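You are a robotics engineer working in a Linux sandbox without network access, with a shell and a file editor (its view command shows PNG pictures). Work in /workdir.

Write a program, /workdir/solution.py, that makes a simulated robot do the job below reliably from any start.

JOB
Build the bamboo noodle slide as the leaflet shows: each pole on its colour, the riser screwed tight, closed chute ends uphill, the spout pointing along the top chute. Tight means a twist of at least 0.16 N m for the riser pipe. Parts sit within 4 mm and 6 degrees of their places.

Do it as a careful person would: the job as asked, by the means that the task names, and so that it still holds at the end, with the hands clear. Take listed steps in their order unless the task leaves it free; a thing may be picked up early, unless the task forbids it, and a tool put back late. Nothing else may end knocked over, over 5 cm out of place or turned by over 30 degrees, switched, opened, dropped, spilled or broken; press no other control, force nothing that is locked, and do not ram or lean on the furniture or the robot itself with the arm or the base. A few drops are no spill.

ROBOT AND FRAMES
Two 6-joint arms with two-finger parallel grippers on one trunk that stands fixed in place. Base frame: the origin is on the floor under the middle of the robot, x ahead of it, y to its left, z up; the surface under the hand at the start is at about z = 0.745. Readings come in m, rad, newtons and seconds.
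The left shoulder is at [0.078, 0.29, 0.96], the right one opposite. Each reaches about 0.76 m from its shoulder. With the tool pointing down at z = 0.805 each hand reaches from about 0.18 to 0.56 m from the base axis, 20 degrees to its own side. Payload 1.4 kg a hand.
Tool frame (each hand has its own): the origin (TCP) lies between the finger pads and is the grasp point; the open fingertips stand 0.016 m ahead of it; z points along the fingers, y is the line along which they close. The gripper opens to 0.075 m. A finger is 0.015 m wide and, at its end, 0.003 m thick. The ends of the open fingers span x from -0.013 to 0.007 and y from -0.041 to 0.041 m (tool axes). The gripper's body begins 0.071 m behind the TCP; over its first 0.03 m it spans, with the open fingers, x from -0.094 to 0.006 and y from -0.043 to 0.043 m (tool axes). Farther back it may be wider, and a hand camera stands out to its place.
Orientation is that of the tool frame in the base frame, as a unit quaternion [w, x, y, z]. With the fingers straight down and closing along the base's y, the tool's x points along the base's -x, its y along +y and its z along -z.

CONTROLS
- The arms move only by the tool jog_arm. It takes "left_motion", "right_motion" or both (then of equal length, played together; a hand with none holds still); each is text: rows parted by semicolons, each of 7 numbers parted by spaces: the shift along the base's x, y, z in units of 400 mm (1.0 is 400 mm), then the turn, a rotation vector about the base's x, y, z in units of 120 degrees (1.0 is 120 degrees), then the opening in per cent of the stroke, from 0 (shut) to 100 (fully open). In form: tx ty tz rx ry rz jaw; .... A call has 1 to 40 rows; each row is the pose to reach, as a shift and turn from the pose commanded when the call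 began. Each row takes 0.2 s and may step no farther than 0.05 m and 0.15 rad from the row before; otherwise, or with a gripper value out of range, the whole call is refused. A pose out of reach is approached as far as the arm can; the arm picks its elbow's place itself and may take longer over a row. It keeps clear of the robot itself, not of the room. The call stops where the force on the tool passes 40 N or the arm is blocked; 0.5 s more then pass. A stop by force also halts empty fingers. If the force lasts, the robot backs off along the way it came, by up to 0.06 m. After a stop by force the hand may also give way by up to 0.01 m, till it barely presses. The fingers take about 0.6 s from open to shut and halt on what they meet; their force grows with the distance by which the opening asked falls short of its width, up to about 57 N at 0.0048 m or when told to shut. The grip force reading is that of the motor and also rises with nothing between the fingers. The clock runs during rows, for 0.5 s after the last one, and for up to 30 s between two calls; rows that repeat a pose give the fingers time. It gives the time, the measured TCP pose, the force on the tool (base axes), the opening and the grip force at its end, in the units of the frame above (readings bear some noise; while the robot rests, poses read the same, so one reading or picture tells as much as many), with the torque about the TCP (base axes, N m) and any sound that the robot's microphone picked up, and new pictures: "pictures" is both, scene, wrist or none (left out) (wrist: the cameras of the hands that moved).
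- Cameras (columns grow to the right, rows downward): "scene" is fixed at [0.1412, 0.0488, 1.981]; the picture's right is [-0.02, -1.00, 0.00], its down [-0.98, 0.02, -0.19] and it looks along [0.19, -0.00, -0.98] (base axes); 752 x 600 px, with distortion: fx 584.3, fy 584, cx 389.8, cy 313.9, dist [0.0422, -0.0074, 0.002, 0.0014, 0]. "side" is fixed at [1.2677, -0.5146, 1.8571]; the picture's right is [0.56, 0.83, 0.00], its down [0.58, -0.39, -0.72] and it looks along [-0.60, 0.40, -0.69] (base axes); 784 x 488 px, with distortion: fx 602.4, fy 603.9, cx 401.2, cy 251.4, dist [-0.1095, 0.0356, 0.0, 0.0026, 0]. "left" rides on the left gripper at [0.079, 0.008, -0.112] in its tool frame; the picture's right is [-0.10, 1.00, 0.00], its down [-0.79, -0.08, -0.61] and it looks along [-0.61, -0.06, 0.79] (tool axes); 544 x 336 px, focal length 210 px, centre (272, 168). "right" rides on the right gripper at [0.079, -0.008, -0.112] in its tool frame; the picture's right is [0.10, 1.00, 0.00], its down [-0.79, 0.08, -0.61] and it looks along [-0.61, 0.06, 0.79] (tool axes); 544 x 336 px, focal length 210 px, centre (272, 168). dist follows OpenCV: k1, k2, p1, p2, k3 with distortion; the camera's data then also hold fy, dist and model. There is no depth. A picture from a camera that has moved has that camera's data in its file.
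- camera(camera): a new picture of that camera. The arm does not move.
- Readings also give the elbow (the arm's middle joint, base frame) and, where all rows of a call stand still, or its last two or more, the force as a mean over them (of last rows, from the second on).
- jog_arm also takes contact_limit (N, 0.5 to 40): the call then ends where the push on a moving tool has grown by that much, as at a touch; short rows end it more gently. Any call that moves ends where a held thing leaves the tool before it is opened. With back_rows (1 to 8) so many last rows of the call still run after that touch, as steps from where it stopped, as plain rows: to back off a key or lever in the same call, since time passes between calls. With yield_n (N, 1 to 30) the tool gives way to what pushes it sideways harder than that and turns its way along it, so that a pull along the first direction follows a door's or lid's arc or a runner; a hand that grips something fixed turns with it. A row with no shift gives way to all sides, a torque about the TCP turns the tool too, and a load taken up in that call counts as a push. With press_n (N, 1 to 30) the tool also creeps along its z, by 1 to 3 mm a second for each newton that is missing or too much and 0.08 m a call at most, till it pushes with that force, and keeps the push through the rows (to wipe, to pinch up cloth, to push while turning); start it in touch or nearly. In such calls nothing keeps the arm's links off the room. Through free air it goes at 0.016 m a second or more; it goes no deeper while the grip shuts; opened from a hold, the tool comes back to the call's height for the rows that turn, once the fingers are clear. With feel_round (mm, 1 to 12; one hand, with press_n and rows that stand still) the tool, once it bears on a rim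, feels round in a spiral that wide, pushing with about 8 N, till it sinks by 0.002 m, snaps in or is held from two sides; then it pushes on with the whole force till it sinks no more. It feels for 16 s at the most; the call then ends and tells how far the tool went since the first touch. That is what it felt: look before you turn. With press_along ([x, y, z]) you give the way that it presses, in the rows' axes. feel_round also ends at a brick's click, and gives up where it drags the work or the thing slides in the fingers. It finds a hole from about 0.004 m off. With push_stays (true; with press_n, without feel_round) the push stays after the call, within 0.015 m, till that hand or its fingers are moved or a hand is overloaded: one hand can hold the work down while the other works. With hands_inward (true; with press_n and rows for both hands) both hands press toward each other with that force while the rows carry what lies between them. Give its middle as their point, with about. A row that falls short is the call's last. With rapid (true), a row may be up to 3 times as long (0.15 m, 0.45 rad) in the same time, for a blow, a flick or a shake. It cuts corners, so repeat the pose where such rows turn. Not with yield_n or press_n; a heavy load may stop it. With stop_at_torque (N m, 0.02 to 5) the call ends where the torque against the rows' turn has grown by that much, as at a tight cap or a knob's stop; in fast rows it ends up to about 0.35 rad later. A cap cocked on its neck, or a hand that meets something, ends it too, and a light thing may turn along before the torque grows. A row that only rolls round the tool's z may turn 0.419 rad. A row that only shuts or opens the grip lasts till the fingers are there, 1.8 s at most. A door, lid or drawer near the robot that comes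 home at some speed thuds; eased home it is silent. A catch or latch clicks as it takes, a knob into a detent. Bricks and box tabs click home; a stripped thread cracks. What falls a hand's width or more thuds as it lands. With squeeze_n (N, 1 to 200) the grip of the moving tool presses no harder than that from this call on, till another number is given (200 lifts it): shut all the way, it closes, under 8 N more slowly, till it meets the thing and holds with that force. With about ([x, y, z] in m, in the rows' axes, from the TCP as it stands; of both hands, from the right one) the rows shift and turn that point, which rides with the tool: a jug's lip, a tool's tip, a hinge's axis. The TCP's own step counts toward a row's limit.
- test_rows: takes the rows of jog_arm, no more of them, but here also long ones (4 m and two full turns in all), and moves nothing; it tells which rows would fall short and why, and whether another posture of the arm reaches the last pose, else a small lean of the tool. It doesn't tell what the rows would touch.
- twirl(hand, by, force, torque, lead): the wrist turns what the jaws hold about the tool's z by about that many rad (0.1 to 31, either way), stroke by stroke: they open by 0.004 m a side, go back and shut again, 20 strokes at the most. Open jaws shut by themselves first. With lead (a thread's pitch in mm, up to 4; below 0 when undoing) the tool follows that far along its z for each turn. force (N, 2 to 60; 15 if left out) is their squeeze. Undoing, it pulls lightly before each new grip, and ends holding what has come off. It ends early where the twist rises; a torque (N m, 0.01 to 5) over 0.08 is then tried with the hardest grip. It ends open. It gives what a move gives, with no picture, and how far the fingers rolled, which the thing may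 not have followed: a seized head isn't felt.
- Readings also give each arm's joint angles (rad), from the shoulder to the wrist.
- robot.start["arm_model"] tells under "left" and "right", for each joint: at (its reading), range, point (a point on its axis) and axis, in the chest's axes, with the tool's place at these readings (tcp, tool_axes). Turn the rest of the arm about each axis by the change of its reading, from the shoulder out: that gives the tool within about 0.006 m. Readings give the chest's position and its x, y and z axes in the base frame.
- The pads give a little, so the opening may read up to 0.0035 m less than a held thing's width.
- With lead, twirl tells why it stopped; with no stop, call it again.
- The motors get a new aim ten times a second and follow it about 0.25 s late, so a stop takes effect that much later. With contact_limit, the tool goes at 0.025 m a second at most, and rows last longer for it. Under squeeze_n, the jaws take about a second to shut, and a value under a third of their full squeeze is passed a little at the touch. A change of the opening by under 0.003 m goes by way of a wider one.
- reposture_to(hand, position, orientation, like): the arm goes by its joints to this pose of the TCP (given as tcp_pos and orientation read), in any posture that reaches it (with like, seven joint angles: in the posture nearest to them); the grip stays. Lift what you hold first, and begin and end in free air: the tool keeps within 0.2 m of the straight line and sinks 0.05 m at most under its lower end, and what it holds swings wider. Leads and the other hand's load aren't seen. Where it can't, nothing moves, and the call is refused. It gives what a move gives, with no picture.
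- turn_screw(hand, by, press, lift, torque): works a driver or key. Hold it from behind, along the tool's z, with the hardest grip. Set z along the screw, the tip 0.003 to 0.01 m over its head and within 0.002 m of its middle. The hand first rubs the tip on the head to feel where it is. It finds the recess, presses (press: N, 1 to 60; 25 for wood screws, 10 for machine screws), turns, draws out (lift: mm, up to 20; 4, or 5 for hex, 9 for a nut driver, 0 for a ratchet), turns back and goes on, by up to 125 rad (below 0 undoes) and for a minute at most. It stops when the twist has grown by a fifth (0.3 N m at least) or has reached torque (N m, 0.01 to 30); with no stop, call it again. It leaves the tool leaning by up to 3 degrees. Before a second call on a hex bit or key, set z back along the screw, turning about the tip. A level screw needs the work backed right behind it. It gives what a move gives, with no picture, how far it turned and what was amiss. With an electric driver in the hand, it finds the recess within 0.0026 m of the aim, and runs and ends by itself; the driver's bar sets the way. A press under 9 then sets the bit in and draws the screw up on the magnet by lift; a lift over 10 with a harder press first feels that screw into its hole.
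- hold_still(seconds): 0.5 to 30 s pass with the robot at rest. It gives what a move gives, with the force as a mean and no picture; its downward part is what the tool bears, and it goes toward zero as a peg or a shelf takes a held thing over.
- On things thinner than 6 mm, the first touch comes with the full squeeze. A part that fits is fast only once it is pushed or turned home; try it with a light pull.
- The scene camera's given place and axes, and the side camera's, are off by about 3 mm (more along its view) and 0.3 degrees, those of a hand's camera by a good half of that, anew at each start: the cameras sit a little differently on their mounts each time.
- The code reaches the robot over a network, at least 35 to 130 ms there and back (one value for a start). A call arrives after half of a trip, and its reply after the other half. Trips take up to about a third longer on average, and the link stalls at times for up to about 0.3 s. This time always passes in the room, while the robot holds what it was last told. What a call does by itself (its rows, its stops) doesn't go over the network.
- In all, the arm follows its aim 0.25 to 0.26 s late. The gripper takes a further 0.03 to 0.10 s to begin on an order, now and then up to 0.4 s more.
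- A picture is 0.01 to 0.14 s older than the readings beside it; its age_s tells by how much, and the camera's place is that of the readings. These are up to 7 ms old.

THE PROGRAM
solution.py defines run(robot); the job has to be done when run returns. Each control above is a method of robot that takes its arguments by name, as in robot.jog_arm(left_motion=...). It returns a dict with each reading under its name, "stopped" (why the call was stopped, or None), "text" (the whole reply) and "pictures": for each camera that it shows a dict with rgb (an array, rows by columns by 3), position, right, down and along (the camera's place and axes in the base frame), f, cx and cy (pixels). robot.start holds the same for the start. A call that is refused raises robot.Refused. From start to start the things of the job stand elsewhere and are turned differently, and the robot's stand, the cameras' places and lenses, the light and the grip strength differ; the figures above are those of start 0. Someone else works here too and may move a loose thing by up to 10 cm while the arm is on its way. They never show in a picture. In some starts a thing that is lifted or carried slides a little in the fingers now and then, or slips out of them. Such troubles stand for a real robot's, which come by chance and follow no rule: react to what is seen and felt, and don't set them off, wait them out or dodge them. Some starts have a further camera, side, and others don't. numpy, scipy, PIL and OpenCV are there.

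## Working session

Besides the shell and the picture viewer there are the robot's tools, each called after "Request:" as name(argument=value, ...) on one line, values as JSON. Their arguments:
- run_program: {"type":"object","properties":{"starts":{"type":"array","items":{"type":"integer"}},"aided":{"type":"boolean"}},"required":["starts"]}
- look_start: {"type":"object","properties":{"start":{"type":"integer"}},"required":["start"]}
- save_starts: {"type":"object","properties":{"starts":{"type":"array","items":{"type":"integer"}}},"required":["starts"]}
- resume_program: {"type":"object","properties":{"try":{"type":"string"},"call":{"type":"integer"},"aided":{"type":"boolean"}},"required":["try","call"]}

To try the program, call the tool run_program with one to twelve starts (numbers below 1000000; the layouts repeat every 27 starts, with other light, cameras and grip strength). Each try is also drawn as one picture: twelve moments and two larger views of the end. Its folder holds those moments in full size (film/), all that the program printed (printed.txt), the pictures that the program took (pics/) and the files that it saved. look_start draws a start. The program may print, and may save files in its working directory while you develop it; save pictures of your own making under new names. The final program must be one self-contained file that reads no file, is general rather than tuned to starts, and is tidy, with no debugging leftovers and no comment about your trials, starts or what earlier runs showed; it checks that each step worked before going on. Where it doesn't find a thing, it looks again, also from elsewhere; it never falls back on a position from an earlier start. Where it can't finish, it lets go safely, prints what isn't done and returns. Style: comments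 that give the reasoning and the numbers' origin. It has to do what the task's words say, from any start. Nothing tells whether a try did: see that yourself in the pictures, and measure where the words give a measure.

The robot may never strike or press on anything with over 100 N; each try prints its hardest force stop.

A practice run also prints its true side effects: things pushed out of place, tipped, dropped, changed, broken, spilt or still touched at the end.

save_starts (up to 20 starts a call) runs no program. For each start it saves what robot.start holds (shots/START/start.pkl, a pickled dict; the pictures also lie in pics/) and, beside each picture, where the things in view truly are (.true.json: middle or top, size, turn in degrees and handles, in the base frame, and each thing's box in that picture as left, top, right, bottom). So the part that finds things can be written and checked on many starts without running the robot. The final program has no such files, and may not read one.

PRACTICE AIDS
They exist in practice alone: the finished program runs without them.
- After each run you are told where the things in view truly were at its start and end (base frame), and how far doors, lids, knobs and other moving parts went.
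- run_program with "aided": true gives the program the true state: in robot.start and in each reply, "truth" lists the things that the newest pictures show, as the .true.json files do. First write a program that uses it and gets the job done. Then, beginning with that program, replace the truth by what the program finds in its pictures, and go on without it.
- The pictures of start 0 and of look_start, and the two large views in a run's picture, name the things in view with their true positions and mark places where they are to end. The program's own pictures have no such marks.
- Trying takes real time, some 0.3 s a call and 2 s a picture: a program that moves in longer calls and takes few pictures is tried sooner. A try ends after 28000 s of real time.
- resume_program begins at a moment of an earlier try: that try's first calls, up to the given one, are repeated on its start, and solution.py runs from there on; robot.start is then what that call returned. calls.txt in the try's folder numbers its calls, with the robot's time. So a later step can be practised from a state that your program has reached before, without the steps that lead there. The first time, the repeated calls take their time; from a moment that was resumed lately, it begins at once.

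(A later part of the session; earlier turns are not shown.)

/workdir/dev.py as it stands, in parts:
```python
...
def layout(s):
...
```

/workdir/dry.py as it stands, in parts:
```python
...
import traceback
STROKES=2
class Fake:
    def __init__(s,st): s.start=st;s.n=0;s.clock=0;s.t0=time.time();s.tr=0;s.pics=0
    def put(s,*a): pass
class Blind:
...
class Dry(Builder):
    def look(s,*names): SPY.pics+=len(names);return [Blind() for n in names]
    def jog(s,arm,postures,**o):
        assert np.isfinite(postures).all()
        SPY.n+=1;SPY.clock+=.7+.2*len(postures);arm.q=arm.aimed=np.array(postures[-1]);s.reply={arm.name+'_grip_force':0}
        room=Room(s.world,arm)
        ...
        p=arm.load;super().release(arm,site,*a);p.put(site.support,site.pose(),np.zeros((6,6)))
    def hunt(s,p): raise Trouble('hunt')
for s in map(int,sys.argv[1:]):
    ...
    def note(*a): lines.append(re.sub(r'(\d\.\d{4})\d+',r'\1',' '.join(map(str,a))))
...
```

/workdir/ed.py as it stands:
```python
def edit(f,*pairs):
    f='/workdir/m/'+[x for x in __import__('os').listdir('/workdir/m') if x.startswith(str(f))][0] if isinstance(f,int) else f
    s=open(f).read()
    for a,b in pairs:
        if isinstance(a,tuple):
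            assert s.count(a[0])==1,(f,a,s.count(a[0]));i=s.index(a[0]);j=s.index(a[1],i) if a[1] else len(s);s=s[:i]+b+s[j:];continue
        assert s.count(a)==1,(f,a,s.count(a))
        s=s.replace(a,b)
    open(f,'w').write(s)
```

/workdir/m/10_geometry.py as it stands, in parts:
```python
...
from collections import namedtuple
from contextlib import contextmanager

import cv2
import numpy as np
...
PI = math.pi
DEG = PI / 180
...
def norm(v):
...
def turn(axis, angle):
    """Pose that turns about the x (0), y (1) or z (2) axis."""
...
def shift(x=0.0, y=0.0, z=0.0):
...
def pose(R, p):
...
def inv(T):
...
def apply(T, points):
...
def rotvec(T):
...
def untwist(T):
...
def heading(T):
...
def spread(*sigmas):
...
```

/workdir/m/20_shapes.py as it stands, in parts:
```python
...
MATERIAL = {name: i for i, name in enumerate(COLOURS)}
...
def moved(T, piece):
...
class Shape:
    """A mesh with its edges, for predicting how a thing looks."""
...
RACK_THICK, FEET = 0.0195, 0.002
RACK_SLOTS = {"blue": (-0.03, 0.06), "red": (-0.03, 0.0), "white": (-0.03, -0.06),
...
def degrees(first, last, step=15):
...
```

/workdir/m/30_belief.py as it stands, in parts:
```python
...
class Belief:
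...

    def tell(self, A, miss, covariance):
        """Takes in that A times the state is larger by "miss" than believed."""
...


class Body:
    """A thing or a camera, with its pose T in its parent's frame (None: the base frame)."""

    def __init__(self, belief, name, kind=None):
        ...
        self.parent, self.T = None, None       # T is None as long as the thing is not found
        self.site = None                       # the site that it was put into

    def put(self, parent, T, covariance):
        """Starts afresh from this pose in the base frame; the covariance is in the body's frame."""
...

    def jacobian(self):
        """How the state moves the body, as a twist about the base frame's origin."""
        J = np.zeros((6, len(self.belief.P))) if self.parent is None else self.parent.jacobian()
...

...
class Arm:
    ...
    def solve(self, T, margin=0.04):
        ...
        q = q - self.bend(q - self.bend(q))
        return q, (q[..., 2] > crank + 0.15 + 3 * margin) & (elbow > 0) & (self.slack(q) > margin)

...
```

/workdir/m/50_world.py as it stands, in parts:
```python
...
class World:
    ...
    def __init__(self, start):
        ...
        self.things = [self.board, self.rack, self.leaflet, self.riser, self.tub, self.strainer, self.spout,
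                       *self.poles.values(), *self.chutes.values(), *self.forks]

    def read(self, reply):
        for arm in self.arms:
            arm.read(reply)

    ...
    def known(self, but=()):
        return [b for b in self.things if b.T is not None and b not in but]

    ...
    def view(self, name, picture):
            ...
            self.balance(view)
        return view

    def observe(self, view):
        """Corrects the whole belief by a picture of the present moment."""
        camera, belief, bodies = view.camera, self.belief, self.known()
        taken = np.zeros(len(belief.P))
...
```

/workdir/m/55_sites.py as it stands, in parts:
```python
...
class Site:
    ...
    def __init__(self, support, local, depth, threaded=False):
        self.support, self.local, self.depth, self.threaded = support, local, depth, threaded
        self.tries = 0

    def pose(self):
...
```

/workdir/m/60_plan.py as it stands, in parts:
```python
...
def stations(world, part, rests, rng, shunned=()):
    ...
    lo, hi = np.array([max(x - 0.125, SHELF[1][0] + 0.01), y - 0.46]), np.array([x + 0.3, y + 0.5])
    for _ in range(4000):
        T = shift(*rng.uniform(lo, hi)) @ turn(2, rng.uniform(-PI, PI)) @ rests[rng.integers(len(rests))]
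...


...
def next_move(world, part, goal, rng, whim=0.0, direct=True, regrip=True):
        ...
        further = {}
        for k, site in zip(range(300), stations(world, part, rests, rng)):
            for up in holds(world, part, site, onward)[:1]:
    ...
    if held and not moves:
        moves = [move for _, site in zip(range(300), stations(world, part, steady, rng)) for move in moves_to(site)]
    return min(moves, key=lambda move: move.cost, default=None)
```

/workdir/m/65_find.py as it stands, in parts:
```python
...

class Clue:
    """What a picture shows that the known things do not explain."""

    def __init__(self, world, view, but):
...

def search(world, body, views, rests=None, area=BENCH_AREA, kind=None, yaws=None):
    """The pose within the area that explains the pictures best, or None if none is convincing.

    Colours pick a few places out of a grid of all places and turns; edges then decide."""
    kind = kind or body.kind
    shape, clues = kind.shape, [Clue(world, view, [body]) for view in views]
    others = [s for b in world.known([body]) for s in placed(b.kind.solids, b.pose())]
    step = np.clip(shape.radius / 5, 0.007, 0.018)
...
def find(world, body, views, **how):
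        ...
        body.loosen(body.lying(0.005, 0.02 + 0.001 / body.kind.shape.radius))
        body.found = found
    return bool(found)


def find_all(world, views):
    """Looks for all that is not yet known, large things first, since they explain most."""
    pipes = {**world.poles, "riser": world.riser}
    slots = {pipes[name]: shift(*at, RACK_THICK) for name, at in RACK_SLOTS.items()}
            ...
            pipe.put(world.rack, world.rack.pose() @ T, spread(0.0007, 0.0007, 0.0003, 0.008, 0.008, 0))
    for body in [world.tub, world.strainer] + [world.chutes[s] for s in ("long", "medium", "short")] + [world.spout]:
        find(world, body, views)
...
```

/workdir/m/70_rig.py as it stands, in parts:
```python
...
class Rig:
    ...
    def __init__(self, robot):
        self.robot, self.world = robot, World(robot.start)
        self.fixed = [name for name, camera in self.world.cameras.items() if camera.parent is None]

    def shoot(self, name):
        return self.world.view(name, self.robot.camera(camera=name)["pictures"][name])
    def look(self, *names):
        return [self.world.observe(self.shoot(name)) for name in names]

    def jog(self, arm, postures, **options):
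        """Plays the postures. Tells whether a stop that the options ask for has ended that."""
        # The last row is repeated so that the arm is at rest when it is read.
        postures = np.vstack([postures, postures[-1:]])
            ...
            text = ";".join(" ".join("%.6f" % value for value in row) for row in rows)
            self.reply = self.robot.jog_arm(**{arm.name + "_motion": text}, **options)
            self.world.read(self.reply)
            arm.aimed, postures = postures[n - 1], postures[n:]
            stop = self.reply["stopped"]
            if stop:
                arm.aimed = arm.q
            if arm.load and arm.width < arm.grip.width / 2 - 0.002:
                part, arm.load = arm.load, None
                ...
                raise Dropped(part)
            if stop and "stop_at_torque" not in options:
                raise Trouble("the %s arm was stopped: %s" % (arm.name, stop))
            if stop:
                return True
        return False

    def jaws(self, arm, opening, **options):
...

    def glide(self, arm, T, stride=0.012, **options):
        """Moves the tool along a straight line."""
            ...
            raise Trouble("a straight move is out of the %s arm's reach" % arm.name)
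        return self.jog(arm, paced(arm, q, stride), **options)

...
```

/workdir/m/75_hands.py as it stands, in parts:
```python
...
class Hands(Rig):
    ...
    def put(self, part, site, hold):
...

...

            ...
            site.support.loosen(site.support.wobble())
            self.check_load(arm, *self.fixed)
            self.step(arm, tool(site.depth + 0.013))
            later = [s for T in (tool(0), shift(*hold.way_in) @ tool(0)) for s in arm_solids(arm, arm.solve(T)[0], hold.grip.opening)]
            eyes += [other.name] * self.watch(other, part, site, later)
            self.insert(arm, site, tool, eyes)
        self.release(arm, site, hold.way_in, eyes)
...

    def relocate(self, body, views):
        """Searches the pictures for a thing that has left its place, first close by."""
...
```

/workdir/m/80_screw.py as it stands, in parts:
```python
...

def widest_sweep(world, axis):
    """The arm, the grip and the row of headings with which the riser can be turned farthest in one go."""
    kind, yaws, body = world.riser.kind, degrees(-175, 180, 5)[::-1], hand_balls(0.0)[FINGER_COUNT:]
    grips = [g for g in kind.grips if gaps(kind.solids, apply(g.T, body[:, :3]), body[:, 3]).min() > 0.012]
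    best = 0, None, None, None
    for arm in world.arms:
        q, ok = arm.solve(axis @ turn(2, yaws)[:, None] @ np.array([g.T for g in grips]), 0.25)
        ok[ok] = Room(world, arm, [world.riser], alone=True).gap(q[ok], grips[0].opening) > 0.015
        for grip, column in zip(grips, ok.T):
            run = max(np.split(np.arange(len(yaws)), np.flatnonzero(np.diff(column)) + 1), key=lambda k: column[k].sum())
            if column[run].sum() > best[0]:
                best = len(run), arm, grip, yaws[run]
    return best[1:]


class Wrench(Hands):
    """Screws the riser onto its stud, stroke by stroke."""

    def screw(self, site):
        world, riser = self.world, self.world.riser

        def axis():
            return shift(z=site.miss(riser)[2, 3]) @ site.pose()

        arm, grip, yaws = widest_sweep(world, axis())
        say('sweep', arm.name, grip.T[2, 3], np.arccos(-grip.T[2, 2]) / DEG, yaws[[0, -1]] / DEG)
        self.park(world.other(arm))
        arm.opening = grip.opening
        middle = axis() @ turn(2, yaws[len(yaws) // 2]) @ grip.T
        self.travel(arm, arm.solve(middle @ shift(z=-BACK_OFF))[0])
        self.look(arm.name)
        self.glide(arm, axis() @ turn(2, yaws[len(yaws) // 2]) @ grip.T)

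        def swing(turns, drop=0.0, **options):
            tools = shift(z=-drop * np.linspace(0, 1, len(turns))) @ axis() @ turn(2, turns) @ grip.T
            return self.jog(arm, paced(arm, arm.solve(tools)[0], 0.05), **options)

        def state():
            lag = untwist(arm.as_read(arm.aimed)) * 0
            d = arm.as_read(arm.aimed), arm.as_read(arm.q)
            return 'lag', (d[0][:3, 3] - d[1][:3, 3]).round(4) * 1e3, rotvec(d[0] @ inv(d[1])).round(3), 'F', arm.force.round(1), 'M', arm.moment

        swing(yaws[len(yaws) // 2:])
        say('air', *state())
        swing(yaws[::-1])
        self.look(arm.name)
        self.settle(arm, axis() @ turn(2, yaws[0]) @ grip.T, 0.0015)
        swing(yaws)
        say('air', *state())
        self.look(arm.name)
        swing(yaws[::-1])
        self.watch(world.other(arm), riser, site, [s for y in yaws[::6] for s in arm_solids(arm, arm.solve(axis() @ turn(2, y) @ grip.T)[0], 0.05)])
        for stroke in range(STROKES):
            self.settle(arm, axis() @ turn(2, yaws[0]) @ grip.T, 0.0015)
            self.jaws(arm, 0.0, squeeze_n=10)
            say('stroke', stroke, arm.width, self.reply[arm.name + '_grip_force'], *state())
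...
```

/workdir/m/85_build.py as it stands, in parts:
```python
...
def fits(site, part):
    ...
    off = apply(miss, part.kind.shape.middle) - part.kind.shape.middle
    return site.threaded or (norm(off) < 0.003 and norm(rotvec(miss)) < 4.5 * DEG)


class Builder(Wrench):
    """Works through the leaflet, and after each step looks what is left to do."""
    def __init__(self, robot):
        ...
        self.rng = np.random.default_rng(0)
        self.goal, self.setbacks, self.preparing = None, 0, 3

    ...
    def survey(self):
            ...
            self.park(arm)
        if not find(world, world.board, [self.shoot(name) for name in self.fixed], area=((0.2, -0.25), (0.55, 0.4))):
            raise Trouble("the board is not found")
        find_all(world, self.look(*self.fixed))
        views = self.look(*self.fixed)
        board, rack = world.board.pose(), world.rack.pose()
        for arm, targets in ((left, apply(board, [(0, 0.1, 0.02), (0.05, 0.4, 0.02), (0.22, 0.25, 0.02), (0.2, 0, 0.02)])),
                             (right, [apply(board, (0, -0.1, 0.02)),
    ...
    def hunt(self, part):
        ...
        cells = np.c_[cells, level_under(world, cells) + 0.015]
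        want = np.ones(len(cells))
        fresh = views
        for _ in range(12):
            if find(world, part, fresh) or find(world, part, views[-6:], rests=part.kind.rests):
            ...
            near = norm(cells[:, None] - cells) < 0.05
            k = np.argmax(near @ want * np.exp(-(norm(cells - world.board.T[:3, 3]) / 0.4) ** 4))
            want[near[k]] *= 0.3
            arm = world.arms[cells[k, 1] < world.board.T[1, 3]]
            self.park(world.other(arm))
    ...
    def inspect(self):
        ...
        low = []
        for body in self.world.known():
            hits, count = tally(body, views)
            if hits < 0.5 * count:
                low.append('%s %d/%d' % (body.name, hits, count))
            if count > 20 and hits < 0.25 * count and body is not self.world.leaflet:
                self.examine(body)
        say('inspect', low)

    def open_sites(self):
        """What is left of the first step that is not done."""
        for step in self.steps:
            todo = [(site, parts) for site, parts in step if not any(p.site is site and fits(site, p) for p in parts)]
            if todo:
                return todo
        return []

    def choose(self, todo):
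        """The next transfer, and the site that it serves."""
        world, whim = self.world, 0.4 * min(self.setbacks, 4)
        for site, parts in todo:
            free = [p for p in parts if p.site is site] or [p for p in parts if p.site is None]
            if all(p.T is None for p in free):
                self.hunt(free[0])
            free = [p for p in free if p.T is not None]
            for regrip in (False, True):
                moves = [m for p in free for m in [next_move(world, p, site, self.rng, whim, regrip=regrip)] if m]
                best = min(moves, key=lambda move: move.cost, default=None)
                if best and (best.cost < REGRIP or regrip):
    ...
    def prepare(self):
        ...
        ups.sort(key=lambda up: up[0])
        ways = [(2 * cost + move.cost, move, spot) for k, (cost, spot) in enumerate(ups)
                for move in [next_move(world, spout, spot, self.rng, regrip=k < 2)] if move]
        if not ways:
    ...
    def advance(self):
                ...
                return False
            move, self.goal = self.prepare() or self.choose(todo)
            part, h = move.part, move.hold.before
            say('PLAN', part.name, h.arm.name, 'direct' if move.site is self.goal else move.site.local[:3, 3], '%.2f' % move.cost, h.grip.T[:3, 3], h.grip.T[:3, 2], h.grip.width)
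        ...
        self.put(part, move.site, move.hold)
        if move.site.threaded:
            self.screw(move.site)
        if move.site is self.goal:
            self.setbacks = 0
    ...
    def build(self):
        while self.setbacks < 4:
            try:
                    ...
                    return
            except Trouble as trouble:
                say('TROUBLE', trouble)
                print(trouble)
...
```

```bash
cd /workdir; cp -r m m_bak2; cat > e1.py <<'E'
exec(open('ed.py').read())
edit(30,("""        self.site = None                       # the site that it was put into
""","""        self.site = None                       # the site that it was put into
        self.ends_seen = 0.0                   # for a chute: the evidence for which end is the closed one
"""),
("""    def jacobian(self):
        \"\"\"How the state moves the body""","""    def root(self):
        \"\"\"The lowest of the things that it is stacked on.\"\"\"
        return self.parent.root() if isinstance(self.parent, Body) and self.T is not None else self

    def on_root(self):
        return np.eye(4) if self.root() is self else self.parent.on_root() @ self.T

    def jacobian(self):
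        \"\"\"How the state moves the body"""),
(("    def tell(self, A, miss","\n\nclass Body"),""))
edit(50,("""*self.chutes.values(), *self.forks]
""","""*self.chutes.values(), *self.forks]
        for name, pipe in {**self.poles, "riser": self.riser}.items():
            pipe.parent, pipe.T = self.rack, shift(*RACK_SLOTS[name], RACK_THICK)
            pipe.loosen(spread(0.0007, 0.0007, 0.0003, 0.008, 0.008, 0))
"""),
("if b.T is not None and b not in but]","if b.root().T is not None and b not in but]"),
("        return view\n\n\n\n    def foresee","        return view\n\n    def foresee"))
edit(55,("        self.tries = 0\n","        self.tries, self.tight = 0, False\n"))
edit(65,("def search(world, body, views, rests=None, area=BENCH_AREA, kind=None, yaws=None):","def search(world, body, views, rests=None, area=BENCH_AREA, yaws=None):"),
("""    kind = kind or body.kind
    shape, clues = kind.shape, [Clue(world, view, [body]) for view in views]
""","""    kind, clues = body.kind, [Clue(world, view, [body]) for view in views]
    shape = Shape(*(moved(b.on_root(), piece) for b in world.things if b.root() is body for piece in b.kind.pieces))
"""),
("""        body.found = found
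""","""        body.ends_seen = 0.0
"""),
(("    pipes = {**world.poles","    for body in [world.tub"),""),
("for body in [world.tub, world.strainer] +","for body in [world.rack, world.tub, world.strainer] +"))
open('m/65_find.py','a').write('''

def orient(world, chute, view):
    """Turns a chute end for end if the picture says so. The wall at its closed end is browner than
    the cane, by 0.08 or more in log(red / green); half of that parts the two cases."""
    others, cane, wall = world.scenery([chute]), MATERIAL["cane"], MATERIAL["wicker"]
    (_, this, owner), (_, other, _) = (world.rays(view, [(chute.kind.shape, chute.pose() @ turn(2, yaw))] + others).image(1)
                                       for yaw in (0, PI))
    red, this, other = view.tint(view.rgb[owner == 0])[:, 0], this[owner == 0], other[owner == 0]
    plain = red[(this == cane) & (other == cane)]
    for sign, end in ((1, red[(this == wall) & (other == cane)]), (-1, red[(this == cane) & (other == wall)])):
        if len(plain) > 50 and len(end):
            chute.ends_seen += sign * np.clip((end.mean() - np.median(plain)) / 0.04 - 1, -1, 1) * min(len(end) / 40, 1)
    if chute.ends_seen < 0:
        chute.put(chute.parent, chute.pose() @ turn(2, PI), np.zeros((6, 6)))
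        chute.loosen(chute.lying(0.003, 0.015))
        chute.ends_seen *= -1
''')
edit(70,("""        return [self.world.observe(self.shoot(name)) for name in names]
""","""        self.views = [self.world.observe(self.shoot(name)) for name in names]
        return self.views
"""),
("""if camera.parent is None]
""","""if camera.parent is None]
        self.views = []
"""),
("""            self.reply = self.robot.jog_arm(**{arm.name + "_motion": text}, **options)
            self.world.read(self.reply)
            arm.aimed, postures = postures[n - 1], postures[n:]
            stop = self.reply["stopped"]
""","""            reply = self.robot.jog_arm(**{arm.name + "_motion": text}, **options)
            self.world.read(reply)
            arm.aimed, postures = postures[n - 1], postures[n:]
            stop = reply["stopped"]
"""),
("""        \"\"\"Plays the postures. Tells whether a stop that the options ask for has ended that.\"\"\"
""",""),
("""            if stop and "stop_at_torque" not in options:
                raise Trouble("the %s arm was stopped: %s" % (arm.name, stop))
            if stop:
                return True
        return False
""","""            if stop:
                raise Trouble("the %s arm was stopped: %s" % (arm.name, stop))
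"""),
("def glide(self, arm, T, stride=0.012, **options):","def glide(self, arm, T, stride=0.012):"),
("        return self.jog(arm, paced(arm, q, stride), **options)","        self.jog(arm, paced(arm, q, stride))"))
edit(75,("""            self.check_load(arm, *self.fixed)
""","""            self.check_load(arm, *self.fixed)
            if not self.confirm(world.board, self.views, world.board.lying(0.008, 0.03)):
                self.relocate(world.board, self.views)
                raise Trouble("the board has moved")
"""),
(("    def relocate(self",None),'''    def follow(self, plate, views):
        """Searches for the board or the rack with all that stands on it. Tells whether it has moved."""
        was, plate.T = plate.T, None
        found = search(self.world, plate, views, area=around(was[:3, 3]), yaws=heading(was) + np.array([-0.6, 0.6]))
        plate.T = was
        if not found or math.dist(found.T[:3, 3], was[:3, 3]) < 0.008:
            return False
        say('follow', plate.name, untwist(inv(was) @ found.T), found[1:])
        plate.put(None, found.T, plate.lying(0.005, 0.02))
        self.look(*self.fixed)
        return True

    def relocate(self, body, views):
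        """Searches the pictures for a thing that has left its place, first close by."""
        world, plates = self.world, (self.world.board, self.world.rack)
        views = views + self.look(*self.fixed)
        if body.root() in plates and (self.follow(body.root(), views) or body in plates):
            return
        for rider in world.known():
            if rider.parent is body:
                rider.put(None, rider.pose(), rider.lying(0.005, 0.05))
                rider.site = None
        middle = apply(body.pose(), body.kind.shape.middle)
        body.T = body.site = None
        find(world, body, views, rests=body.kind.rests, area=around(middle))
        say('relocate', body.name, middle, body.T is not None and body.pose()[:3, 3])
'''))
edit(65,("\n\nclass Clue:",'''

def around(point):
    """The part of the bench that a thing may have got to; a bystander moves it by 10 cm at most."""
    return np.maximum(point[:2] - 0.14, BENCH_AREA[0]), np.minimum(point[:2] + 0.14, BENCH_AREA[1])


class Clue:'''))
edit(80,(("class Wrench(Hands):",None),'''class Wrench(Hands):
    """Screws the riser onto its stud, stroke by stroke, gripping it from the side.

    The pads slip on the cane at about 0.01 N m for each newton of squeeze, so the squeeze limits the
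    twist like a torque wrench. The full 57 N would drag the loose board round."""

    LIGHT, FIRM, FIRMEST = 10, 30, 45
    TIGHT = 0.2                                # the task's 0.16 N m and the error of the mean reading

    def swing(self, arm, grip, site, yaws, drop=0.0):
        """Takes the hand round the riser through these headings."""
        heights = site.miss(self.world.riser)[2, 3] - drop * np.linspace(0, 1, len(yaws))
        q = arm.solve(shift(z=heights) @ site.pose() @ turn(2, yaws) @ grip.T)[0]
        self.jog(arm, paced(arm, np.vstack([arm.aimed, q]), 0.05))

    def stroke(self, arm, grip, site, parts, squeeze, drop=0.0):
        """Turns clockwise through each part's headings, and back with open jaws. Gives the torque after
        each part. Without squeeze the jaws stay open, and the torque is the joints' own friction."""
        world, riser, torques = self.world, self.world.riser, []
        self.settle(arm, shift(z=site.miss(riser)[2, 3]) @ site.pose() @ turn(2, parts[0][0]) @ grip.T, 0.0015)
        if squeeze:
            self.jaws(arm, 0.0, squeeze_n=squeeze)
        on_pipe = not squeeze or abs(arm.width - grip.width) < 0.004
        for yaws in parts if on_pipe else []:
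            self.swing(arm, grip, site, yaws, drop)
            torques.append(arm.moment[2])
        self.jaws(arm, grip.opening)
        if not on_pipe:
            raise Trouble("the riser does not lie well in the fingers")
        self.swing(arm, grip, site, np.concatenate(parts)[::-1])
        riser.loosen(spread(0.0002, 0.0002, 0.001, 0.003, 0.003, 0))
        world.board.loosen(world.board.wobble())
        views = self.look(arm.name, world.other(arm).name)
        if not (self.confirm(world.board, views, world.board.lying(0.006, 0.03))
                and self.confirm(riser, views, 25 * riser.wobble())):
            raise Trouble("the riser is not where it should be")
        say('stroke', squeeze, arm.force, np.round(torques, 2), site.miss(riser)[:3, 3] * 1e3, world.board.T[:2, 3], heading(world.board.T))
        return np.array(torques)

    def tighten(self, arm, grip, site, yaws):
        riser, squeeze, friction = self.world.riser, self.FIRM, None
        # Tightening goes in eight steps of 10 degrees, each of which gives a reading.
        first = max(len(yaws) // 2 - 8, 0)
        steps = [yaws[k:k + 3] for k in range(first, min(first + 16, len(yaws) - 2), 2)]
        # The thread is some 8 mm long, with a pitch of 2 mm: seven turns leave plenty to spare.
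        for turned in np.arange(0, 14 * PI, np.ptp(yaws)):
            self.stroke(arm, grip, site, [yaws], self.LIGHT, 0.003)
            if site.miss(riser)[2, 3] > (0.0018 if turned < 9 * PI else 0.003):
                continue
            self.swing(arm, grip, site, yaws[:first + 1])
            if friction is None:
                friction = self.stroke(arm, grip, site, steps, 0)
            torque = (self.stroke(arm, grip, site, steps, squeeze) - friction)[2:].mean()
            say('torque', torque)
            if torque > self.TIGHT:
                # Seated on its flange it stands exactly on the stud's axis.
                riser.put(site.support, site.pose(), spread(0.0002, 0.0002, 0.0004, 0.002, 0.002, 0))
                site.tight = True
                return
            if torque > self.TIGHT / 2:
                squeeze = min(squeeze + 5, self.FIRMEST)
            self.swing(arm, grip, site, yaws[first::-1])
        raise Trouble("the riser does not come tight")

    def screw(self, site):
        world, riser = self.world, self.world.riser

        def tool(yaw):
            return shift(z=site.miss(riser)[2, 3]) @ site.pose() @ turn(2, yaw) @ grip.T

        arm, grip, yaws = widest_sweep(world, shift(z=site.miss(riser)[2, 3]) @ site.pose())
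        say('sweep', arm.name, grip.T[2, 3], np.arccos(-grip.T[2, 2]) / DEG, yaws[[0, -1]] / DEG)
        other, middle = world.other(arm), len(yaws) // 2
        self.park(other)
        arm.opening = grip.opening
        self.travel(arm, arm.solve(tool(yaws[middle]) @ shift(z=-BACK_OFF))[0])
        self.look(arm.name)
        self.step(arm, tool(yaws[middle]) @ shift(z=-BACK_OFF / 2))
        self.look(arm.name)
        self.step(arm, tool(yaws[middle]))
        self.watch(other, riser, site, [s for yaw in yaws[::4] for s in arm_solids(arm, arm.solve(tool(yaw))[0], grip.opening)])
        self.look(arm.name, other.name)
        self.swing(arm, grip, site, yaws[middle::-1])
        self.tighten(arm, grip, site, yaws)
        self.glide(arm, arm.pose() @ shift(z=-BACK_OFF))
'''),
("""    return best[1:]
""","""    if best[0] < 8:
        raise Trouble("no hand can turn the riser")
    return best[1:]
"""))
edit(85,("""    return site.threaded or (norm(off) < 0.003 and norm(rotvec(miss)) < 4.5 * DEG)
""","""    return site.tight if site.threaded else norm(off) < 0.003 and norm(rotvec(miss)) < 4.5 * DEG
"""),
("""        if not find(world, world.board, [self.shoot(name) for name in self.fixed], area=((0.2, -0.25), (0.55, 0.4))):
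            raise Trouble("the board is not found")
        find_all(world, self.look(*self.fixed))
        views""","""        if not find(world, world.board, [self.shoot(name) for name in self.fixed], area=((0.2, -0.25), (0.55, 0.4))):
            self.hunt(world.board)
        find_all(world, self.look(*self.fixed))
        if world.rack.T is None:
            self.hunt(world.rack)
        views"""),
("""        want = np.ones(len(cells))
        fresh = views
""","""        centre = cells.mean(0) if world.board.T is None else world.board.T[:3, 3]
        want, fresh = np.exp(-(norm(cells - centre) / 0.45) ** 4), views
"""),
("k = np.argmax(near @ want * np.exp(-(norm(cells - world.board.T[:3, 3]) / 0.4) ** 4))","k = np.argmax(near @ want)"),
("world.arms[cells[k, 1] < world.board.T[1, 3]]","world.arms[int(cells[k, 1] < centre[1] / 2)]"),
("""        for body in self.world.known():
            hits, count = tally(body, views)
""","""        for body in self.world.known():
            hits, count = tally(body, views)
            if body in (self.world.board, self.world.rack) and hits < 0.4 * count and self.follow(body, views):
                return self.inspect()
"""),
("""        say('inspect', low)
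""","""        say('inspect', low)
        for chute in self.world.chutes.values():
            for view in views if chute.T is not None and chute.ends_seen < 4 else []:
                orient(self.world, chute, view)

    def check_ends(self, chute):
        \"\"\"Looks at the ends from close by as long as it is not clear which is the closed one.\"\"\"
        for end in (0, -1, 0, -1):
            if chute.ends_seen < 1.5:
                at = apply(chute.pose(), chute.kind.balls[end, :3])
                arm = min(self.world.arms, key=lambda arm: math.dist(arm.shoulder[:3, 3], at))
                self.park(self.world.other(arm))
                for view in self.glance(arm, at, through=[chute]):
                    orient(self.world, chute, view)
"""),
("""            free = [p for p in free if p.T is not None]
""","""            free = [p for p in free if p.T is not None]
            if free[0] in world.chutes.values():
                self.check_ends(free[0])
"""),
("""            move, self.goal = self.prepare() or self.choose(todo)
""","""            if world.riser.site is todo[0][0]:
                world.riser.site.tries += 1
                self.screw(world.riser.site)
                self.setbacks = 0
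                return True
            move, self.goal = self.prepare() or self.choose(todo)
"""),
("""        if move.site.threaded:
            self.screw(move.site)
""",""),
("while self.setbacks < 4:","while self.setbacks < 7:"),
("            except Trouble as trouble:\n                say","            except (Trouble, self.robot.Refused) as trouble:\n                say"))
open('m/85_build.py','a').write('''
    def finish(self):
        """Sets down what is still held, takes the hands away and tells what is not done."""
        world = self.world
        for arm in world.arms:
            try:
                if arm.load:
                    move = next_move(world, arm.load, self.goal, self.rng, direct=False)
                    if move:
                        self.put(move.part, move.site, move.hold)
                self.park(arm)
            except (Trouble, self.robot.Refused) as trouble:
                print(trouble)
        left = [parts[0].name for step in self.steps for site, parts in step
                if not any(p.site is site and fits(site, p) for p in parts)]
        print("not in place: " + ", ".join(left) if left else "the slide is built")
''')
E
python3 e1.py; cat > x/full.py <<'E'
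def run(robot):
    rig=None
    try:
        rig=begin(robot);rig.build();rig.finish();w=rig.world
        for step in rig.steps:
            for site,parts in step:
                for p in parts:
                    if p.site is site: m=site.miss(p);say('FINAL',p.name,(m[:3,3]*1e3).round(1),(rotvec(m)/DEG).round(1))
    except Exception: note(traceback.format_exc());print(traceback.format_exc()[-600:])
    finally: done()
E
python3 - <<'E'
exec(open('/workdir/ed.py').read())
edit('/workdir/dry.py',("STROKES=2\n",""),(";s.reply={arm.name+'_grip_force':0}",""),("    def hunt(s,p)","    def tighten(s,arm,grip,site,yaws): site.tight=True\n    def check_ends(s,c): pass\n    def hunt(s,p)"),("class Fake:\n","orient=lambda *a:None\nclass Fake:\n    Refused=KeyError\n"),("return [Blind() for n in names]","s.views=[Blind() for n in names];return s.views"))
E
cat > /tmp/fix.py <<'E'
E
OMP_NUM_THREADS=1 python3 dry.py 0 26 & OMP_NUM_THREADS=1 python3 dry.py 21; wait
```

```text
21 40s cpu, 36 calls 94 s sim 27 pics, 2 transfers left: ['yellow pole', 'black pole', 'blue pole', 'white pole', 'red pole'] ["[36 94s] TROUBLE a straight move is out of the left arm's reach", '[36 94s] TROUBLE the left arm finds no free way', '[36 94s] TROUBLE the left arm finds no free way', '[36 94s] TROUBLE the left arm finds no free way', '[36 94s] TROUBLE the left arm finds no free way', '[36 94s] TROUBLE the left arm finds no free way', '[36 94s] TROUBLE the left arm finds no free way']
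0 42s cpu, 49 calls 136 s sim 34 pics, 3 transfers left: ['yellow pole', 'black pole', 'blue pole', 'white pole', 'red pole'] ["[49 136s] TROUBLE a straight move is out of the left arm's reach", '[49 136s] TROUBLE the left arm finds no free way', '[49 136s] TROUBLE the left arm finds no free way', '[49 136s] TROUBLE the left arm finds no free way', '[49 136s] TROUBLE the left arm finds no free way', '[49 136s] TROUBLE the left arm finds no free way', '[49 136s] TROUBLE the left arm finds no free way']
26 32s cpu, 388 calls 991 s sim 306 pics, 21 transfers left: [] []
```

```bash
cd /workdir; cat > e2.py <<'E'
exec(open('ed.py').read())
edit(30,("& (elbow > 0) & (self.slack(q) > margin)","& (elbow > 0) & (self.slack(q) > margin) & (M[..., 0, 3] > 0.065)"))
edit(80,(("def widest_sweep",None),'''def widest_sweep(world, axis):
    """The arm and the grip with which the riser can be turned farthest in one go, and the headings
    between which."""
    kind, yaws, body = world.riser.kind, degrees(-170, 170, 5), hand_balls(0.0)[FINGER_COUNT:]
    grips = [g for g in kind.grips if gaps(kind.solids, apply(g.T, body[:, :3]), body[:, 3]).min() > 0.012]
    best = 0, None, None, None
    for arm in world.arms:
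        q, ok = arm.solve(axis @ turn(2, yaws)[:, None] @ np.array([g.T for g in grips]), 0.25)
        ok[ok] = Room(world, arm, [world.riser], alone=True).gap(q[ok], grips[0].opening) > 0.015
        for grip, column in zip(grips, ok.T):
            run = max(np.split(np.arange(len(yaws)), np.flatnonzero(np.diff(column)) + 1), key=lambda k: column[k].sum())
            if column[run].sum() > best[0]:
                best = len(run), arm, grip, yaws[run[[-1, 0]]]
    if best[0] < 10:
        raise Trouble("no hand can turn the riser")
    return best[1:]


class Wrench:
    """Screws the riser onto its stud, stroke by stroke, gripping it from the side.

    The pads slip on the cane at about 0.01 N m for each newton of squeeze, so the squeeze limits the
    twist like a torque wrench. The full 57 N would drag the loose board round."""

    LIGHT, FIRM, FIRMEST = 10, 30, 45
    TIGHT = 0.2                                # the task's 0.16 N m and the error of the mean reading

    def __init__(self, hands, site):
        self.hands, self.world, self.site, self.riser = hands, hands.world, site, hands.world.riser
        self.arm, self.grip, self.sweep = widest_sweep(self.world, shift(z=self.height()) @ site.pose())
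        self.other = self.world.other(self.arm)
        say('sweep', self.arm.name, self.grip.T[2, 3], np.arccos(-self.grip.T[2, 2]) / DEG, self.sweep / DEG)

    def height(self):
        return self.site.miss(self.riser)[2, 3]

    def tool(self, yaw, drop=0.0):
        return shift(z=self.height() - drop) @ self.site.pose() @ turn(2, yaw) @ self.grip.T

    def swing(self, to, drop=0.0):
        """Takes the hand round the riser to this heading."""
        arm, shares = self.arm, np.linspace(0, 1, 25)[1:]
        now = heading(inv(self.site.pose()) @ arm.links(arm.aimed)[6] @ inv(self.grip.T))
        q = arm.solve(self.tool(now + shares * (to - now), shares * drop))[0]
        self.hands.jog(arm, paced(arm, np.vstack([arm.aimed, q]), 0.05))

    def stroke(self, stops, squeeze, drop=0.0):
        """Turns clockwise from the first of these headings through the others and gives the torque at
        each. Without squeeze the jaws stay open, and the torque is the joints' own friction."""
        hands, arm, board, torques = self.hands, self.arm, self.world.board, []
        self.swing(stops[0])
        hands.settle(arm, self.tool(stops[0]), 0.0015)
        if squeeze:
            hands.jaws(arm, 0.0, squeeze_n=squeeze)
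            if abs(arm.width - self.grip.width) > 0.004:
                raise Trouble("the riser does not lie well in the fingers")
        for yaw in stops[1:]:
            self.swing(yaw, drop)
            torques.append(arm.moment[2])
        hands.jaws(arm, self.grip.opening)
        self.riser.loosen(spread(0.0002, 0.0002, 0.001, 0.003, 0.003, 0))
        board.loosen(board.wobble())
        views = hands.look(arm.name, self.other.name)
        if not (hands.confirm(board, views, board.lying(0.006, 0.03)) and hands.confirm(self.riser, views, 25 * self.riser.wobble())):
            raise Trouble("the riser is not where it should be")
        say('stroke', squeeze, arm.force, np.round(torques, 2), self.site.miss(self.riser)[:3, 3] * 1e3, board.T[:2, 3], heading(board.T), tally(self.riser, views))
        return np.array(torques)

    def tighten(self):
        squeeze, friction, turn_per_stroke = self.FIRM, None, np.ptp(self.sweep)
        # Tightening goes in eight short steps, each of which gives a reading.
        stops = self.sweep.mean() + np.linspace(0.5, -0.5, 9) * min(turn_per_stroke, 80 * DEG)
        # The thread is some 8 mm long, with a pitch of 2 mm: seven turns leave plenty to spare.
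        for turned in np.arange(0, 14 * PI, turn_per_stroke):
            self.stroke(self.sweep, self.LIGHT, 0.003)
            if self.height() > (0.0018 if turned < 9 * PI else 0.003):
                continue
            if friction is None:
                friction = self.stroke(stops, 0)
            torque = (self.stroke(stops, squeeze) - friction)[2:].mean()
            say('torque', torque)
            if torque > self.TIGHT:
                # Seated on its flange it stands exactly on the stud's axis.
                self.riser.put(self.site.support, self.site.pose(), spread(0.0002, 0.0002, 0.0004, 0.002, 0.002, 0))
                self.site.tight = True
                return
            if torque > self.TIGHT / 2:
                squeeze = min(squeeze + 5, self.FIRMEST)
        raise Trouble("the riser does not come tight")

    def screw(self):
        hands, arm, middle = self.hands, self.arm, self.sweep.mean()
        hands.park(self.other)
        arm.opening = self.grip.opening
        hands.travel(arm, arm.solve(self.tool(middle) @ shift(z=-BACK_OFF))[0])
        for back in (BACK_OFF / 2, 0):
            hands.look(arm.name)
            hands.step(arm, self.tool(middle) @ shift(z=-back))
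        try:
            swept = [s for q in arm.solve(self.tool(np.linspace(*self.sweep, 9)))[0] for s in arm_solids(arm, q, arm.opening)]
            hands.watch(self.other, self.riser, self.site, swept)
            hands.look(arm.name, self.other.name)
            self.tighten()
        finally:
            hands.jaws(arm, self.grip.opening)
            self.swing(middle)
            hands.glide(arm, arm.pose() @ shift(z=-BACK_OFF))
'''))
edit(85,("class Builder(Wrench):","class Builder(Hands):"),("self.screw(world.riser.site)","Wrench(self, world.riser.site).screw()"))
edit('/workdir/dry.py',("    def tighten(s,arm,grip,site,yaws): site.tight=True\n",""),("orient=lambda *a:None\n","orient=lambda *a:None\nWrench.tighten=lambda s:setattr(s.site,'tight',True)\n"))
E
python3 e2.py; OMP_NUM_THREADS=1 python3 dry.py 0 & OMP_NUM_THREADS=1 python3 dry.py 21; wait; grep -v "step\|load\|hover\|first\|down\|shut\| at \|pregrasp\|inspect\|MARK\|watch" v/dry21.txt | cut -c1-150 | tail -12
```

```text
21 27s cpu, 344 calls 875 s sim 288 pics, 18 transfers left: ['spout'] ['[344 876s] TROUBLE no hand can bring the spout to its place', '[344 876s] TROUBLE no hand can bring the spout to its place', '[344 876s] TROUBLE no hand can bring the spout to its place', '[344 876s] TROUBLE no hand can bring the spout to its place', '[344 876s] TROUBLE no hand can bring the spout to its place', '[344 876s] TROUBLE no hand can bring the spout to its place', '[344 876s] TROUBLE no hand can bring the spout to its place']
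0 30s cpu, 376 calls 980 s sim 299 pics, 20 transfers left: [] []
[316 811s] then [0.5206 0.2946 0.745 ] 3.59
[322 822s] RESULT long chute station [-0.0001 -0.0003 -3.0001] [-0.0001  0.     -0.    ] [0 0] True
[323 827s] PLAN long chute left direct 1.74 [-0.0207 -0.0236  0.0217] [ 0.5     0.2962 -0.8138] 0.0065
[329 839s] then direct 0.16
[342 864s] RESULT long chute site [ 0.7158 -0.0002 -5.9574] [-0.0001  0.     -0.    ] [0 0] True
[344 876s] TROUBLE no hand can bring the spout to its place
[344 876s] TROUBLE no hand can bring the spout to its place
[344 876s] TROUBLE no hand can bring the spout to its place
[344 876s] TROUBLE no hand can bring the spout to its place
[344 876s] TROUBLE no hand can bring the spout to its place
[344 876s] TROUBLE no hand can bring the spout to its place
[344 876s] TROUBLE no hand can bring the spout to its place
```

```bash
cd /workdir; cat > t21.py <<'E'
exec(open('dev.py').read())
for s in range(27):
    w=layout(s);st=leaflet_steps(w);site=st[-1][0][0];rng=np.random.default_rng(0)
    with as_built(st[:-1]):
        f=holds(w,w.spout,site,all_offers(w,w.spout,rng))
    print(s,w.board.T[:2,3].round(3),round(heading(w.board.T)/DEG),site.pose()[:3,3].round(3),len(f),[(h.arm.name[0],round(h.cost,2),(h.grip.T[:3,2]).round(2).tolist()) for h in f[:2]])
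E
python3 t21.py
```

```text
0 [0.329 0.154] 1 [ 0.531 -0.195  1.026] 6 [('l', 0.69, [-0.75, 0.43, -0.5]), ('l', 0.78, [-0.84, 0.48, -0.26])]
1 [0.275 0.088] -1 [ 0.492 -0.24   1.026] 7 [('l', 0.69, [0.75, 0.43, -0.5]), ('r', 0.71, [-0.84, 0.48, -0.26])]
2 [0.29  0.053] 2 [ 0.5   -0.274  1.026] 10 [('l', 0.65, [0.61, 0.35, -0.71]), ('l', 0.69, [0.75, 0.43, -0.5])]
3 [0.341 0.117] 1 [ 0.535 -0.23   1.026] 9 [('l', 0.65, [0.75, 0.43, -0.5]), ('l', 0.74, [0.75, 0.43, -0.5])]
4 [0.328 0.007] 4 [ 0.568 -0.327  1.026] 15 [('l', 0.56, [0.84, 0.22, -0.5]), ('l', 0.64, [0.93, 0.25, -0.26])]
5 [0.28 0.04] 1 [ 0.485 -0.28   1.026] 13 [('l', 0.65, [0.61, 0.35, -0.71]), ('l', 0.69, [0.75, 0.43, -0.5])]
6 [0.296 0.004] -3 [ 0.493 -0.375  1.026] 15 [('l', 0.52, [0.84, 0.22, -0.5]), ('r', 0.56, [-0.84, 0.22, -0.5])]
7 [ 0.336 -0.   ] -5 [ 0.545 -0.362  1.026] 12 [('l', 0.52, [0.84, 0.22, -0.5]), ('l', 0.65, [0.61, 0.35, -0.71])]
8 [ 0.33  -0.012] 0 [ 0.565 -0.328  1.026] 14 [('l', 0.56, [0.84, 0.22, -0.5]), ('r', 0.61, [-0.84, 0.22, -0.5])]
9 [0.279 0.087] -3 [ 0.485 -0.23   1.026] 7 [('l', 0.7, [0.75, 0.43, -0.5]), ('r', 0.71, [-0.84, 0.48, -0.26])]
10 [0.276 0.14 ] -1 [ 0.485 -0.18   1.026] 6 [('l', 0.69, [-0.75, 0.43, -0.5]), ('l', 0.9, [-0.84, 0.48, -0.26])]
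11 [0.339 0.104] -4 [ 0.546 -0.216  1.026] 11 [('l', 0.65, [0.75, 0.43, -0.5]), ('l', 0.69, [-0.75, 0.43, -0.5])]
12 [0.332 0.095] 0 [ 0.506 -0.228  1.026] 10 [('l', 0.65, [0.75, 0.43, -0.5]), ('l', 0.69, [0.75, 0.43, -0.5])]
13 [0.288 0.109] -2 [ 0.484 -0.251  1.026] 10 [('r', 0.71, [-0.84, 0.48, -0.26]), ('l', 0.94, [-0.84, 0.48, -0.26])]
14 [0.304 0.157] 0 [ 0.486 -0.167  1.026] 6 [('l', 0.69, [-0.75, 0.43, -0.5]), ('l', 0.79, [-0.84, 0.48, -0.26])]
15 [ 0.387 -0.047] 2 [ 0.567 -0.396  1.026] 14 [('l', 0.56, [0.84, 0.22, -0.5]), ('l', 0.58, [0.93, 0.25, -0.26])]
16 [ 0.31  -0.013] -1 [ 0.487 -0.342  1.026] 16 [('l', 0.56, [0.84, 0.22, -0.5]), ('r', 0.56, [-0.84, 0.22, -0.5])]
17 [0.329 0.05 ] 0 [ 0.543 -0.308  1.026] 8 [('l', 0.65, [0.61, 0.35, -0.71]), ('l', 0.69, [0.75, 0.43, -0.5])]
18 [0.296 0.091] 0 [ 0.483 -0.237  1.026] 7 [('l', 0.65, [0.75, 0.43, -0.5]), ('l', 0.69, [0.75, 0.43, -0.5])]
19 [0.334 0.058] 4 [ 0.55  -0.272  1.026] 10 [('l', 0.65, [0.61, 0.35, -0.71]), ('l', 0.69, [0.75, 0.43, -0.5])]
20 [0.343 0.144] -2 [ 0.542 -0.171  1.026] 7 [('l', 0.69, [-0.75, 0.43, -0.5]), ('l', 0.72, [-0.84, 0.48, -0.26])]
21 [ 0.396 -0.037] -1 [ 0.583 -0.372  1.026] 11 [('l', 0.56, [0.84, 0.22, -0.5]), ('l', 0.58, [0.93, 0.25, -0.26])]
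22 [0.383 0.009] 2 [ 0.583 -0.328  1.026] 10 [('l', 0.56, [0.84, 0.22, -0.5]), ('l', 0.65, [0.61, 0.35, -0.71])]
23 [0.327 0.151] 0 [ 0.535 -0.18   1.026] 5 [('l', 0.69, [-0.75, 0.43, -0.5]), ('l', 0.77, [-0.84, 0.48, -0.26])]
24 [0.284 0.04 ] -3 [ 0.485 -0.28   1.026] 10 [('l', 0.65, [0.61, 0.35, -0.71]), ('l', 0.69, [0.75, 0.43, -0.5])]
25 [0.421 0.112] -2 [ 0.575 -0.214  1.026] 10 [('l', 0.69, [-0.75, 0.43, -0.5]), ('l', 0.73, [-0.84, 0.48, -0.26])]
26 [0.346 0.053] -1 [ 0.535 -0.28   1.026] 8 [('l', 0.69, [0.75, 0.43, -0.5]), ('r', 0.71, [-0.84, 0.48, -0.26])]
```

```bash
cd /workdir; cat > t21.py <<'E'
exec(open('dev.py').read())
s=21
w=layout(s);st=leaflet_steps(w);site=st[-1][0][0];rng=np.random.default_rng(0);spout=w.spout
print(spout.pose()[:3,3],heading(spout.pose())/DEG)
busy = [s._replace(pad=0.02) for b in w.known([spout]) for s in placed(b.kind.solids, b.pose())]
spots = [spot for _, spot in zip(range(400), stations(w, spout, spout.kind.rests[:1], rng, busy))]
with as_built(st[:-1]):
    final=holds(w,w.spout,site,all_offers(w,w.spout,rng))
    print([(h.arm.name[0],round(h.cost,2),(h.grip.T[:3,2]).round(2).tolist()) for h in final])
    ups=[(up.cost,spot,up) for spot in spots for up in holds(w,spout,spot,final)[:1]]
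print(len(spots),len(ups))
ups.sort(key=lambda u:u[0])
for c,sp,up in ups[:10]: print(round(c,2),sp.local[:3,3],heading(sp.local)/DEG,next_move(w,spout,sp,rng,regrip=False))
tk=holds(w,spout,Site(None,spout.pose(),0),all_offers(w,spout,rng),taking=True)
print(len(tk),[(h.arm.name[0],round(h.cost,2),(h.grip.T[:3,2]).round(2).tolist()) for h in tk[:20]])
for b in w.known(): print(b.name,b.pose()[:2,3].round(3),end=';')
E
python3 t21.py;  grep "PLAN\|then" v/dry21.txt | cut -c1-150 | head -8
```

```text
[ 0.3265 -0.4559  0.745 ] 2.0
[('l', 0.56, [0.84, 0.22, -0.5]), ('l', 0.58, [0.93, 0.25, -0.26]), ('l', 0.65, [0.61, 0.35, -0.71]), ('l', 0.69, [0.75, 0.43, -0.5]), ('r', 0.71, [-0.84, 0.48, -0.26]), ('l', 0.71, [0.84, 0.48, -0.26]), ('l', 0.75, [0.87, 0.5, 0.0]), ('l', 0.98, [0.97, 0.26, 0.0]), ('l', 0.98, [0.68, 0.18, -0.71]), ('r', 1.06, [-0.75, 0.43, -0.5]), ('l', 1.2, [0.84, 0.22, -0.5])]
37 1
3.55 [0.6064 0.0377 0.745 ] -99.9167774431103 None
27 [('r', 0.13, [0.0, 0.0, -1.0]), ('r', 0.22, [0.26, 0.0, -0.97]), ('r', 0.23, [0.0, -0.0, -1.0]), ('r', 0.24, [-0.26, 0.0, -0.97]), ('r', 0.25, [-0.25, 0.07, -0.97]), ('r', 0.27, [0.0, 0.0, -1.0]), ('r', 0.31, [0.25, 0.07, -0.97]), ('r', 0.32, [0.0, -0.0, -1.0]), ('r', 0.35, [0.25, -0.07, -0.97]), ('r', 0.36, [0.48, 0.13, -0.87]), ('r', 0.37, [-0.22, 0.13, -0.97]), ('r', 0.37, [0.0, 0.0, -1.0]), ('r', 0.41, [0.22, 0.13, -0.97]), ('r', 0.41, [0.68, 0.18, -0.71]), ('r', 0.43, [0.43, 0.25, -0.87]), ('r', 0.43, [0.22, -0.13, -0.97]), ('r', 0.48, [0.22, 0.13, -0.97]), ('r', 0.49, [0.43, 0.25, -0.87]), ('r', 0.54, [0.61, 0.35, -0.71]), ('r', 0.61, [-0.22, -0.13, -0.97])]
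board [ 0.396 -0.037];rack [ 0.554 -0.374];leaflet [ 0.671 -0.121];riser [ 0.583 -0.372];tub [ 0.297 -0.338];strainer [0.663 0.2  ];spout [ 0.327 -0.456];red pole [ 0.523 -0.376];white pole [ 0.527 -0.436];blue pole [ 0.52  -0.316];black pole [ 0.587 -0.432];yellow pole [ 0.58  -0.313];short chute [0.357 0.235];medium chute [0.428 0.316];long chute [0.449 0.393];fork [ 0.633 -0.523];fork [ 0.407 -0.331];fork [ 0.717 -0.415];fork [ 0.444 -0.43 ];fork [ 0.511 -0.55 ];[0 0s] PLAN spout right [ 0.4205 -0.0091  0.764 ] 3.33 [-0.002  0.     0.024] [ 0.  0. -1.] 0.032
[6 11s] then [ 0.392  -0.0828  0.764 ] 3.12
[13 28s] PLAN riser right direct 0.13 [-0.0036  0.      0.2488] [ 0.866  0.    -0.5  ] 0.031
[19 41s] then direct -0.00
[40 106s] PLAN yellow pole right direct 0.05 [-0.0035  0.      0.1847] [ 0.7071  0.     -0.7071] 0.03
[46 118s] then direct -0.00
[59 149s] PLAN black pole right direct 0.05 [-0.0035  0.      0.1644] [ 0.7071  0.     -0.7071] 0.03
[65 160s] then direct -0.00
```

```bash
cd /workdir; cat > e3.py <<'E'
exec(open('ed.py').read())
edit(85,(("        busy = [s._replace","        ups.sort(key"),'''        offers, upright = all_offers(world, spout, self.rng), spout.kind.rests[:1]
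        busy = [s._replace(pad=0.02) for b in world.known([spout]) for s in placed(b.kind.solids, b.pose())]
        spots = list(islice(stations(world, spout, upright, self.rng, busy), 300))
        with as_built(self.steps[:-1]):
            final = holds(world, spout, site, offers)
            # By then there will be more room in which to change the grip once more.
            later = [up for spot in islice(stations(world, spout, upright, self.rng), 300) for up in holds(world, spout, spot, final)]
            for up in sorted(later, key=lambda up: up.cost)[:1]:
                final += [offer._replace(cost=offer.cost + REGRIP + up.cost) for offer in offers if offer.arm is up.arm]
            ups = [(up.cost, spot) for spot in spots for up in holds(world, spout, spot, final)[:1]]
            for here in holds(world, spout, Site(None, spout.pose(), 0.0), final)[:1]:
                ups = [(cost, spot) for cost, spot in ups if cost + REGRIP < here.cost]
'''),
("for k, (cost, spot) in enumerate(ups)\n","for k, (cost, spot) in enumerate(ups[:40])\n"),
("self.goal, self.setbacks, self.preparing = None, 0, 3","self.goal, self.setbacks, self.preparing = None, 0, 5"))
edit(10,("from contextlib import contextmanager\n","from contextlib import contextmanager\nfrom itertools import islice\n"))
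edit(60,("for k, site in zip(range(300), stations(world, part, rests, rng)):","for k, site in enumerate(islice(stations(world, part, rests, rng), 300)):"),
("for _, site in zip(range(300), stations(world, part, steady, rng)) for","for site in islice(stations(world, part, steady, rng), 300) for"),
("for _ in range(4000):","for _ in range(8000):"))
E
python3 e3.py; export OMP_NUM_THREADS=1; python3 dry.py 21 1 2 3 4 5 6 7 8 9 10 11 12 > v/d1.txt & python3 dry.py 0 13 14 15 16 17 18 19 20 22 23 24 25 26 > v/d2.txt; wait; cut -c1-200 v/d1.txt v/d2.txt; for s in $(seq 0 26); do echo -n "$s:$(grep -c 'PLAN spout' v/dry$s.txt) "; done
```

```text
Still running in the background as job /tmp/bash_jobs.1000/aedb09a286dc (pid 5843).
```

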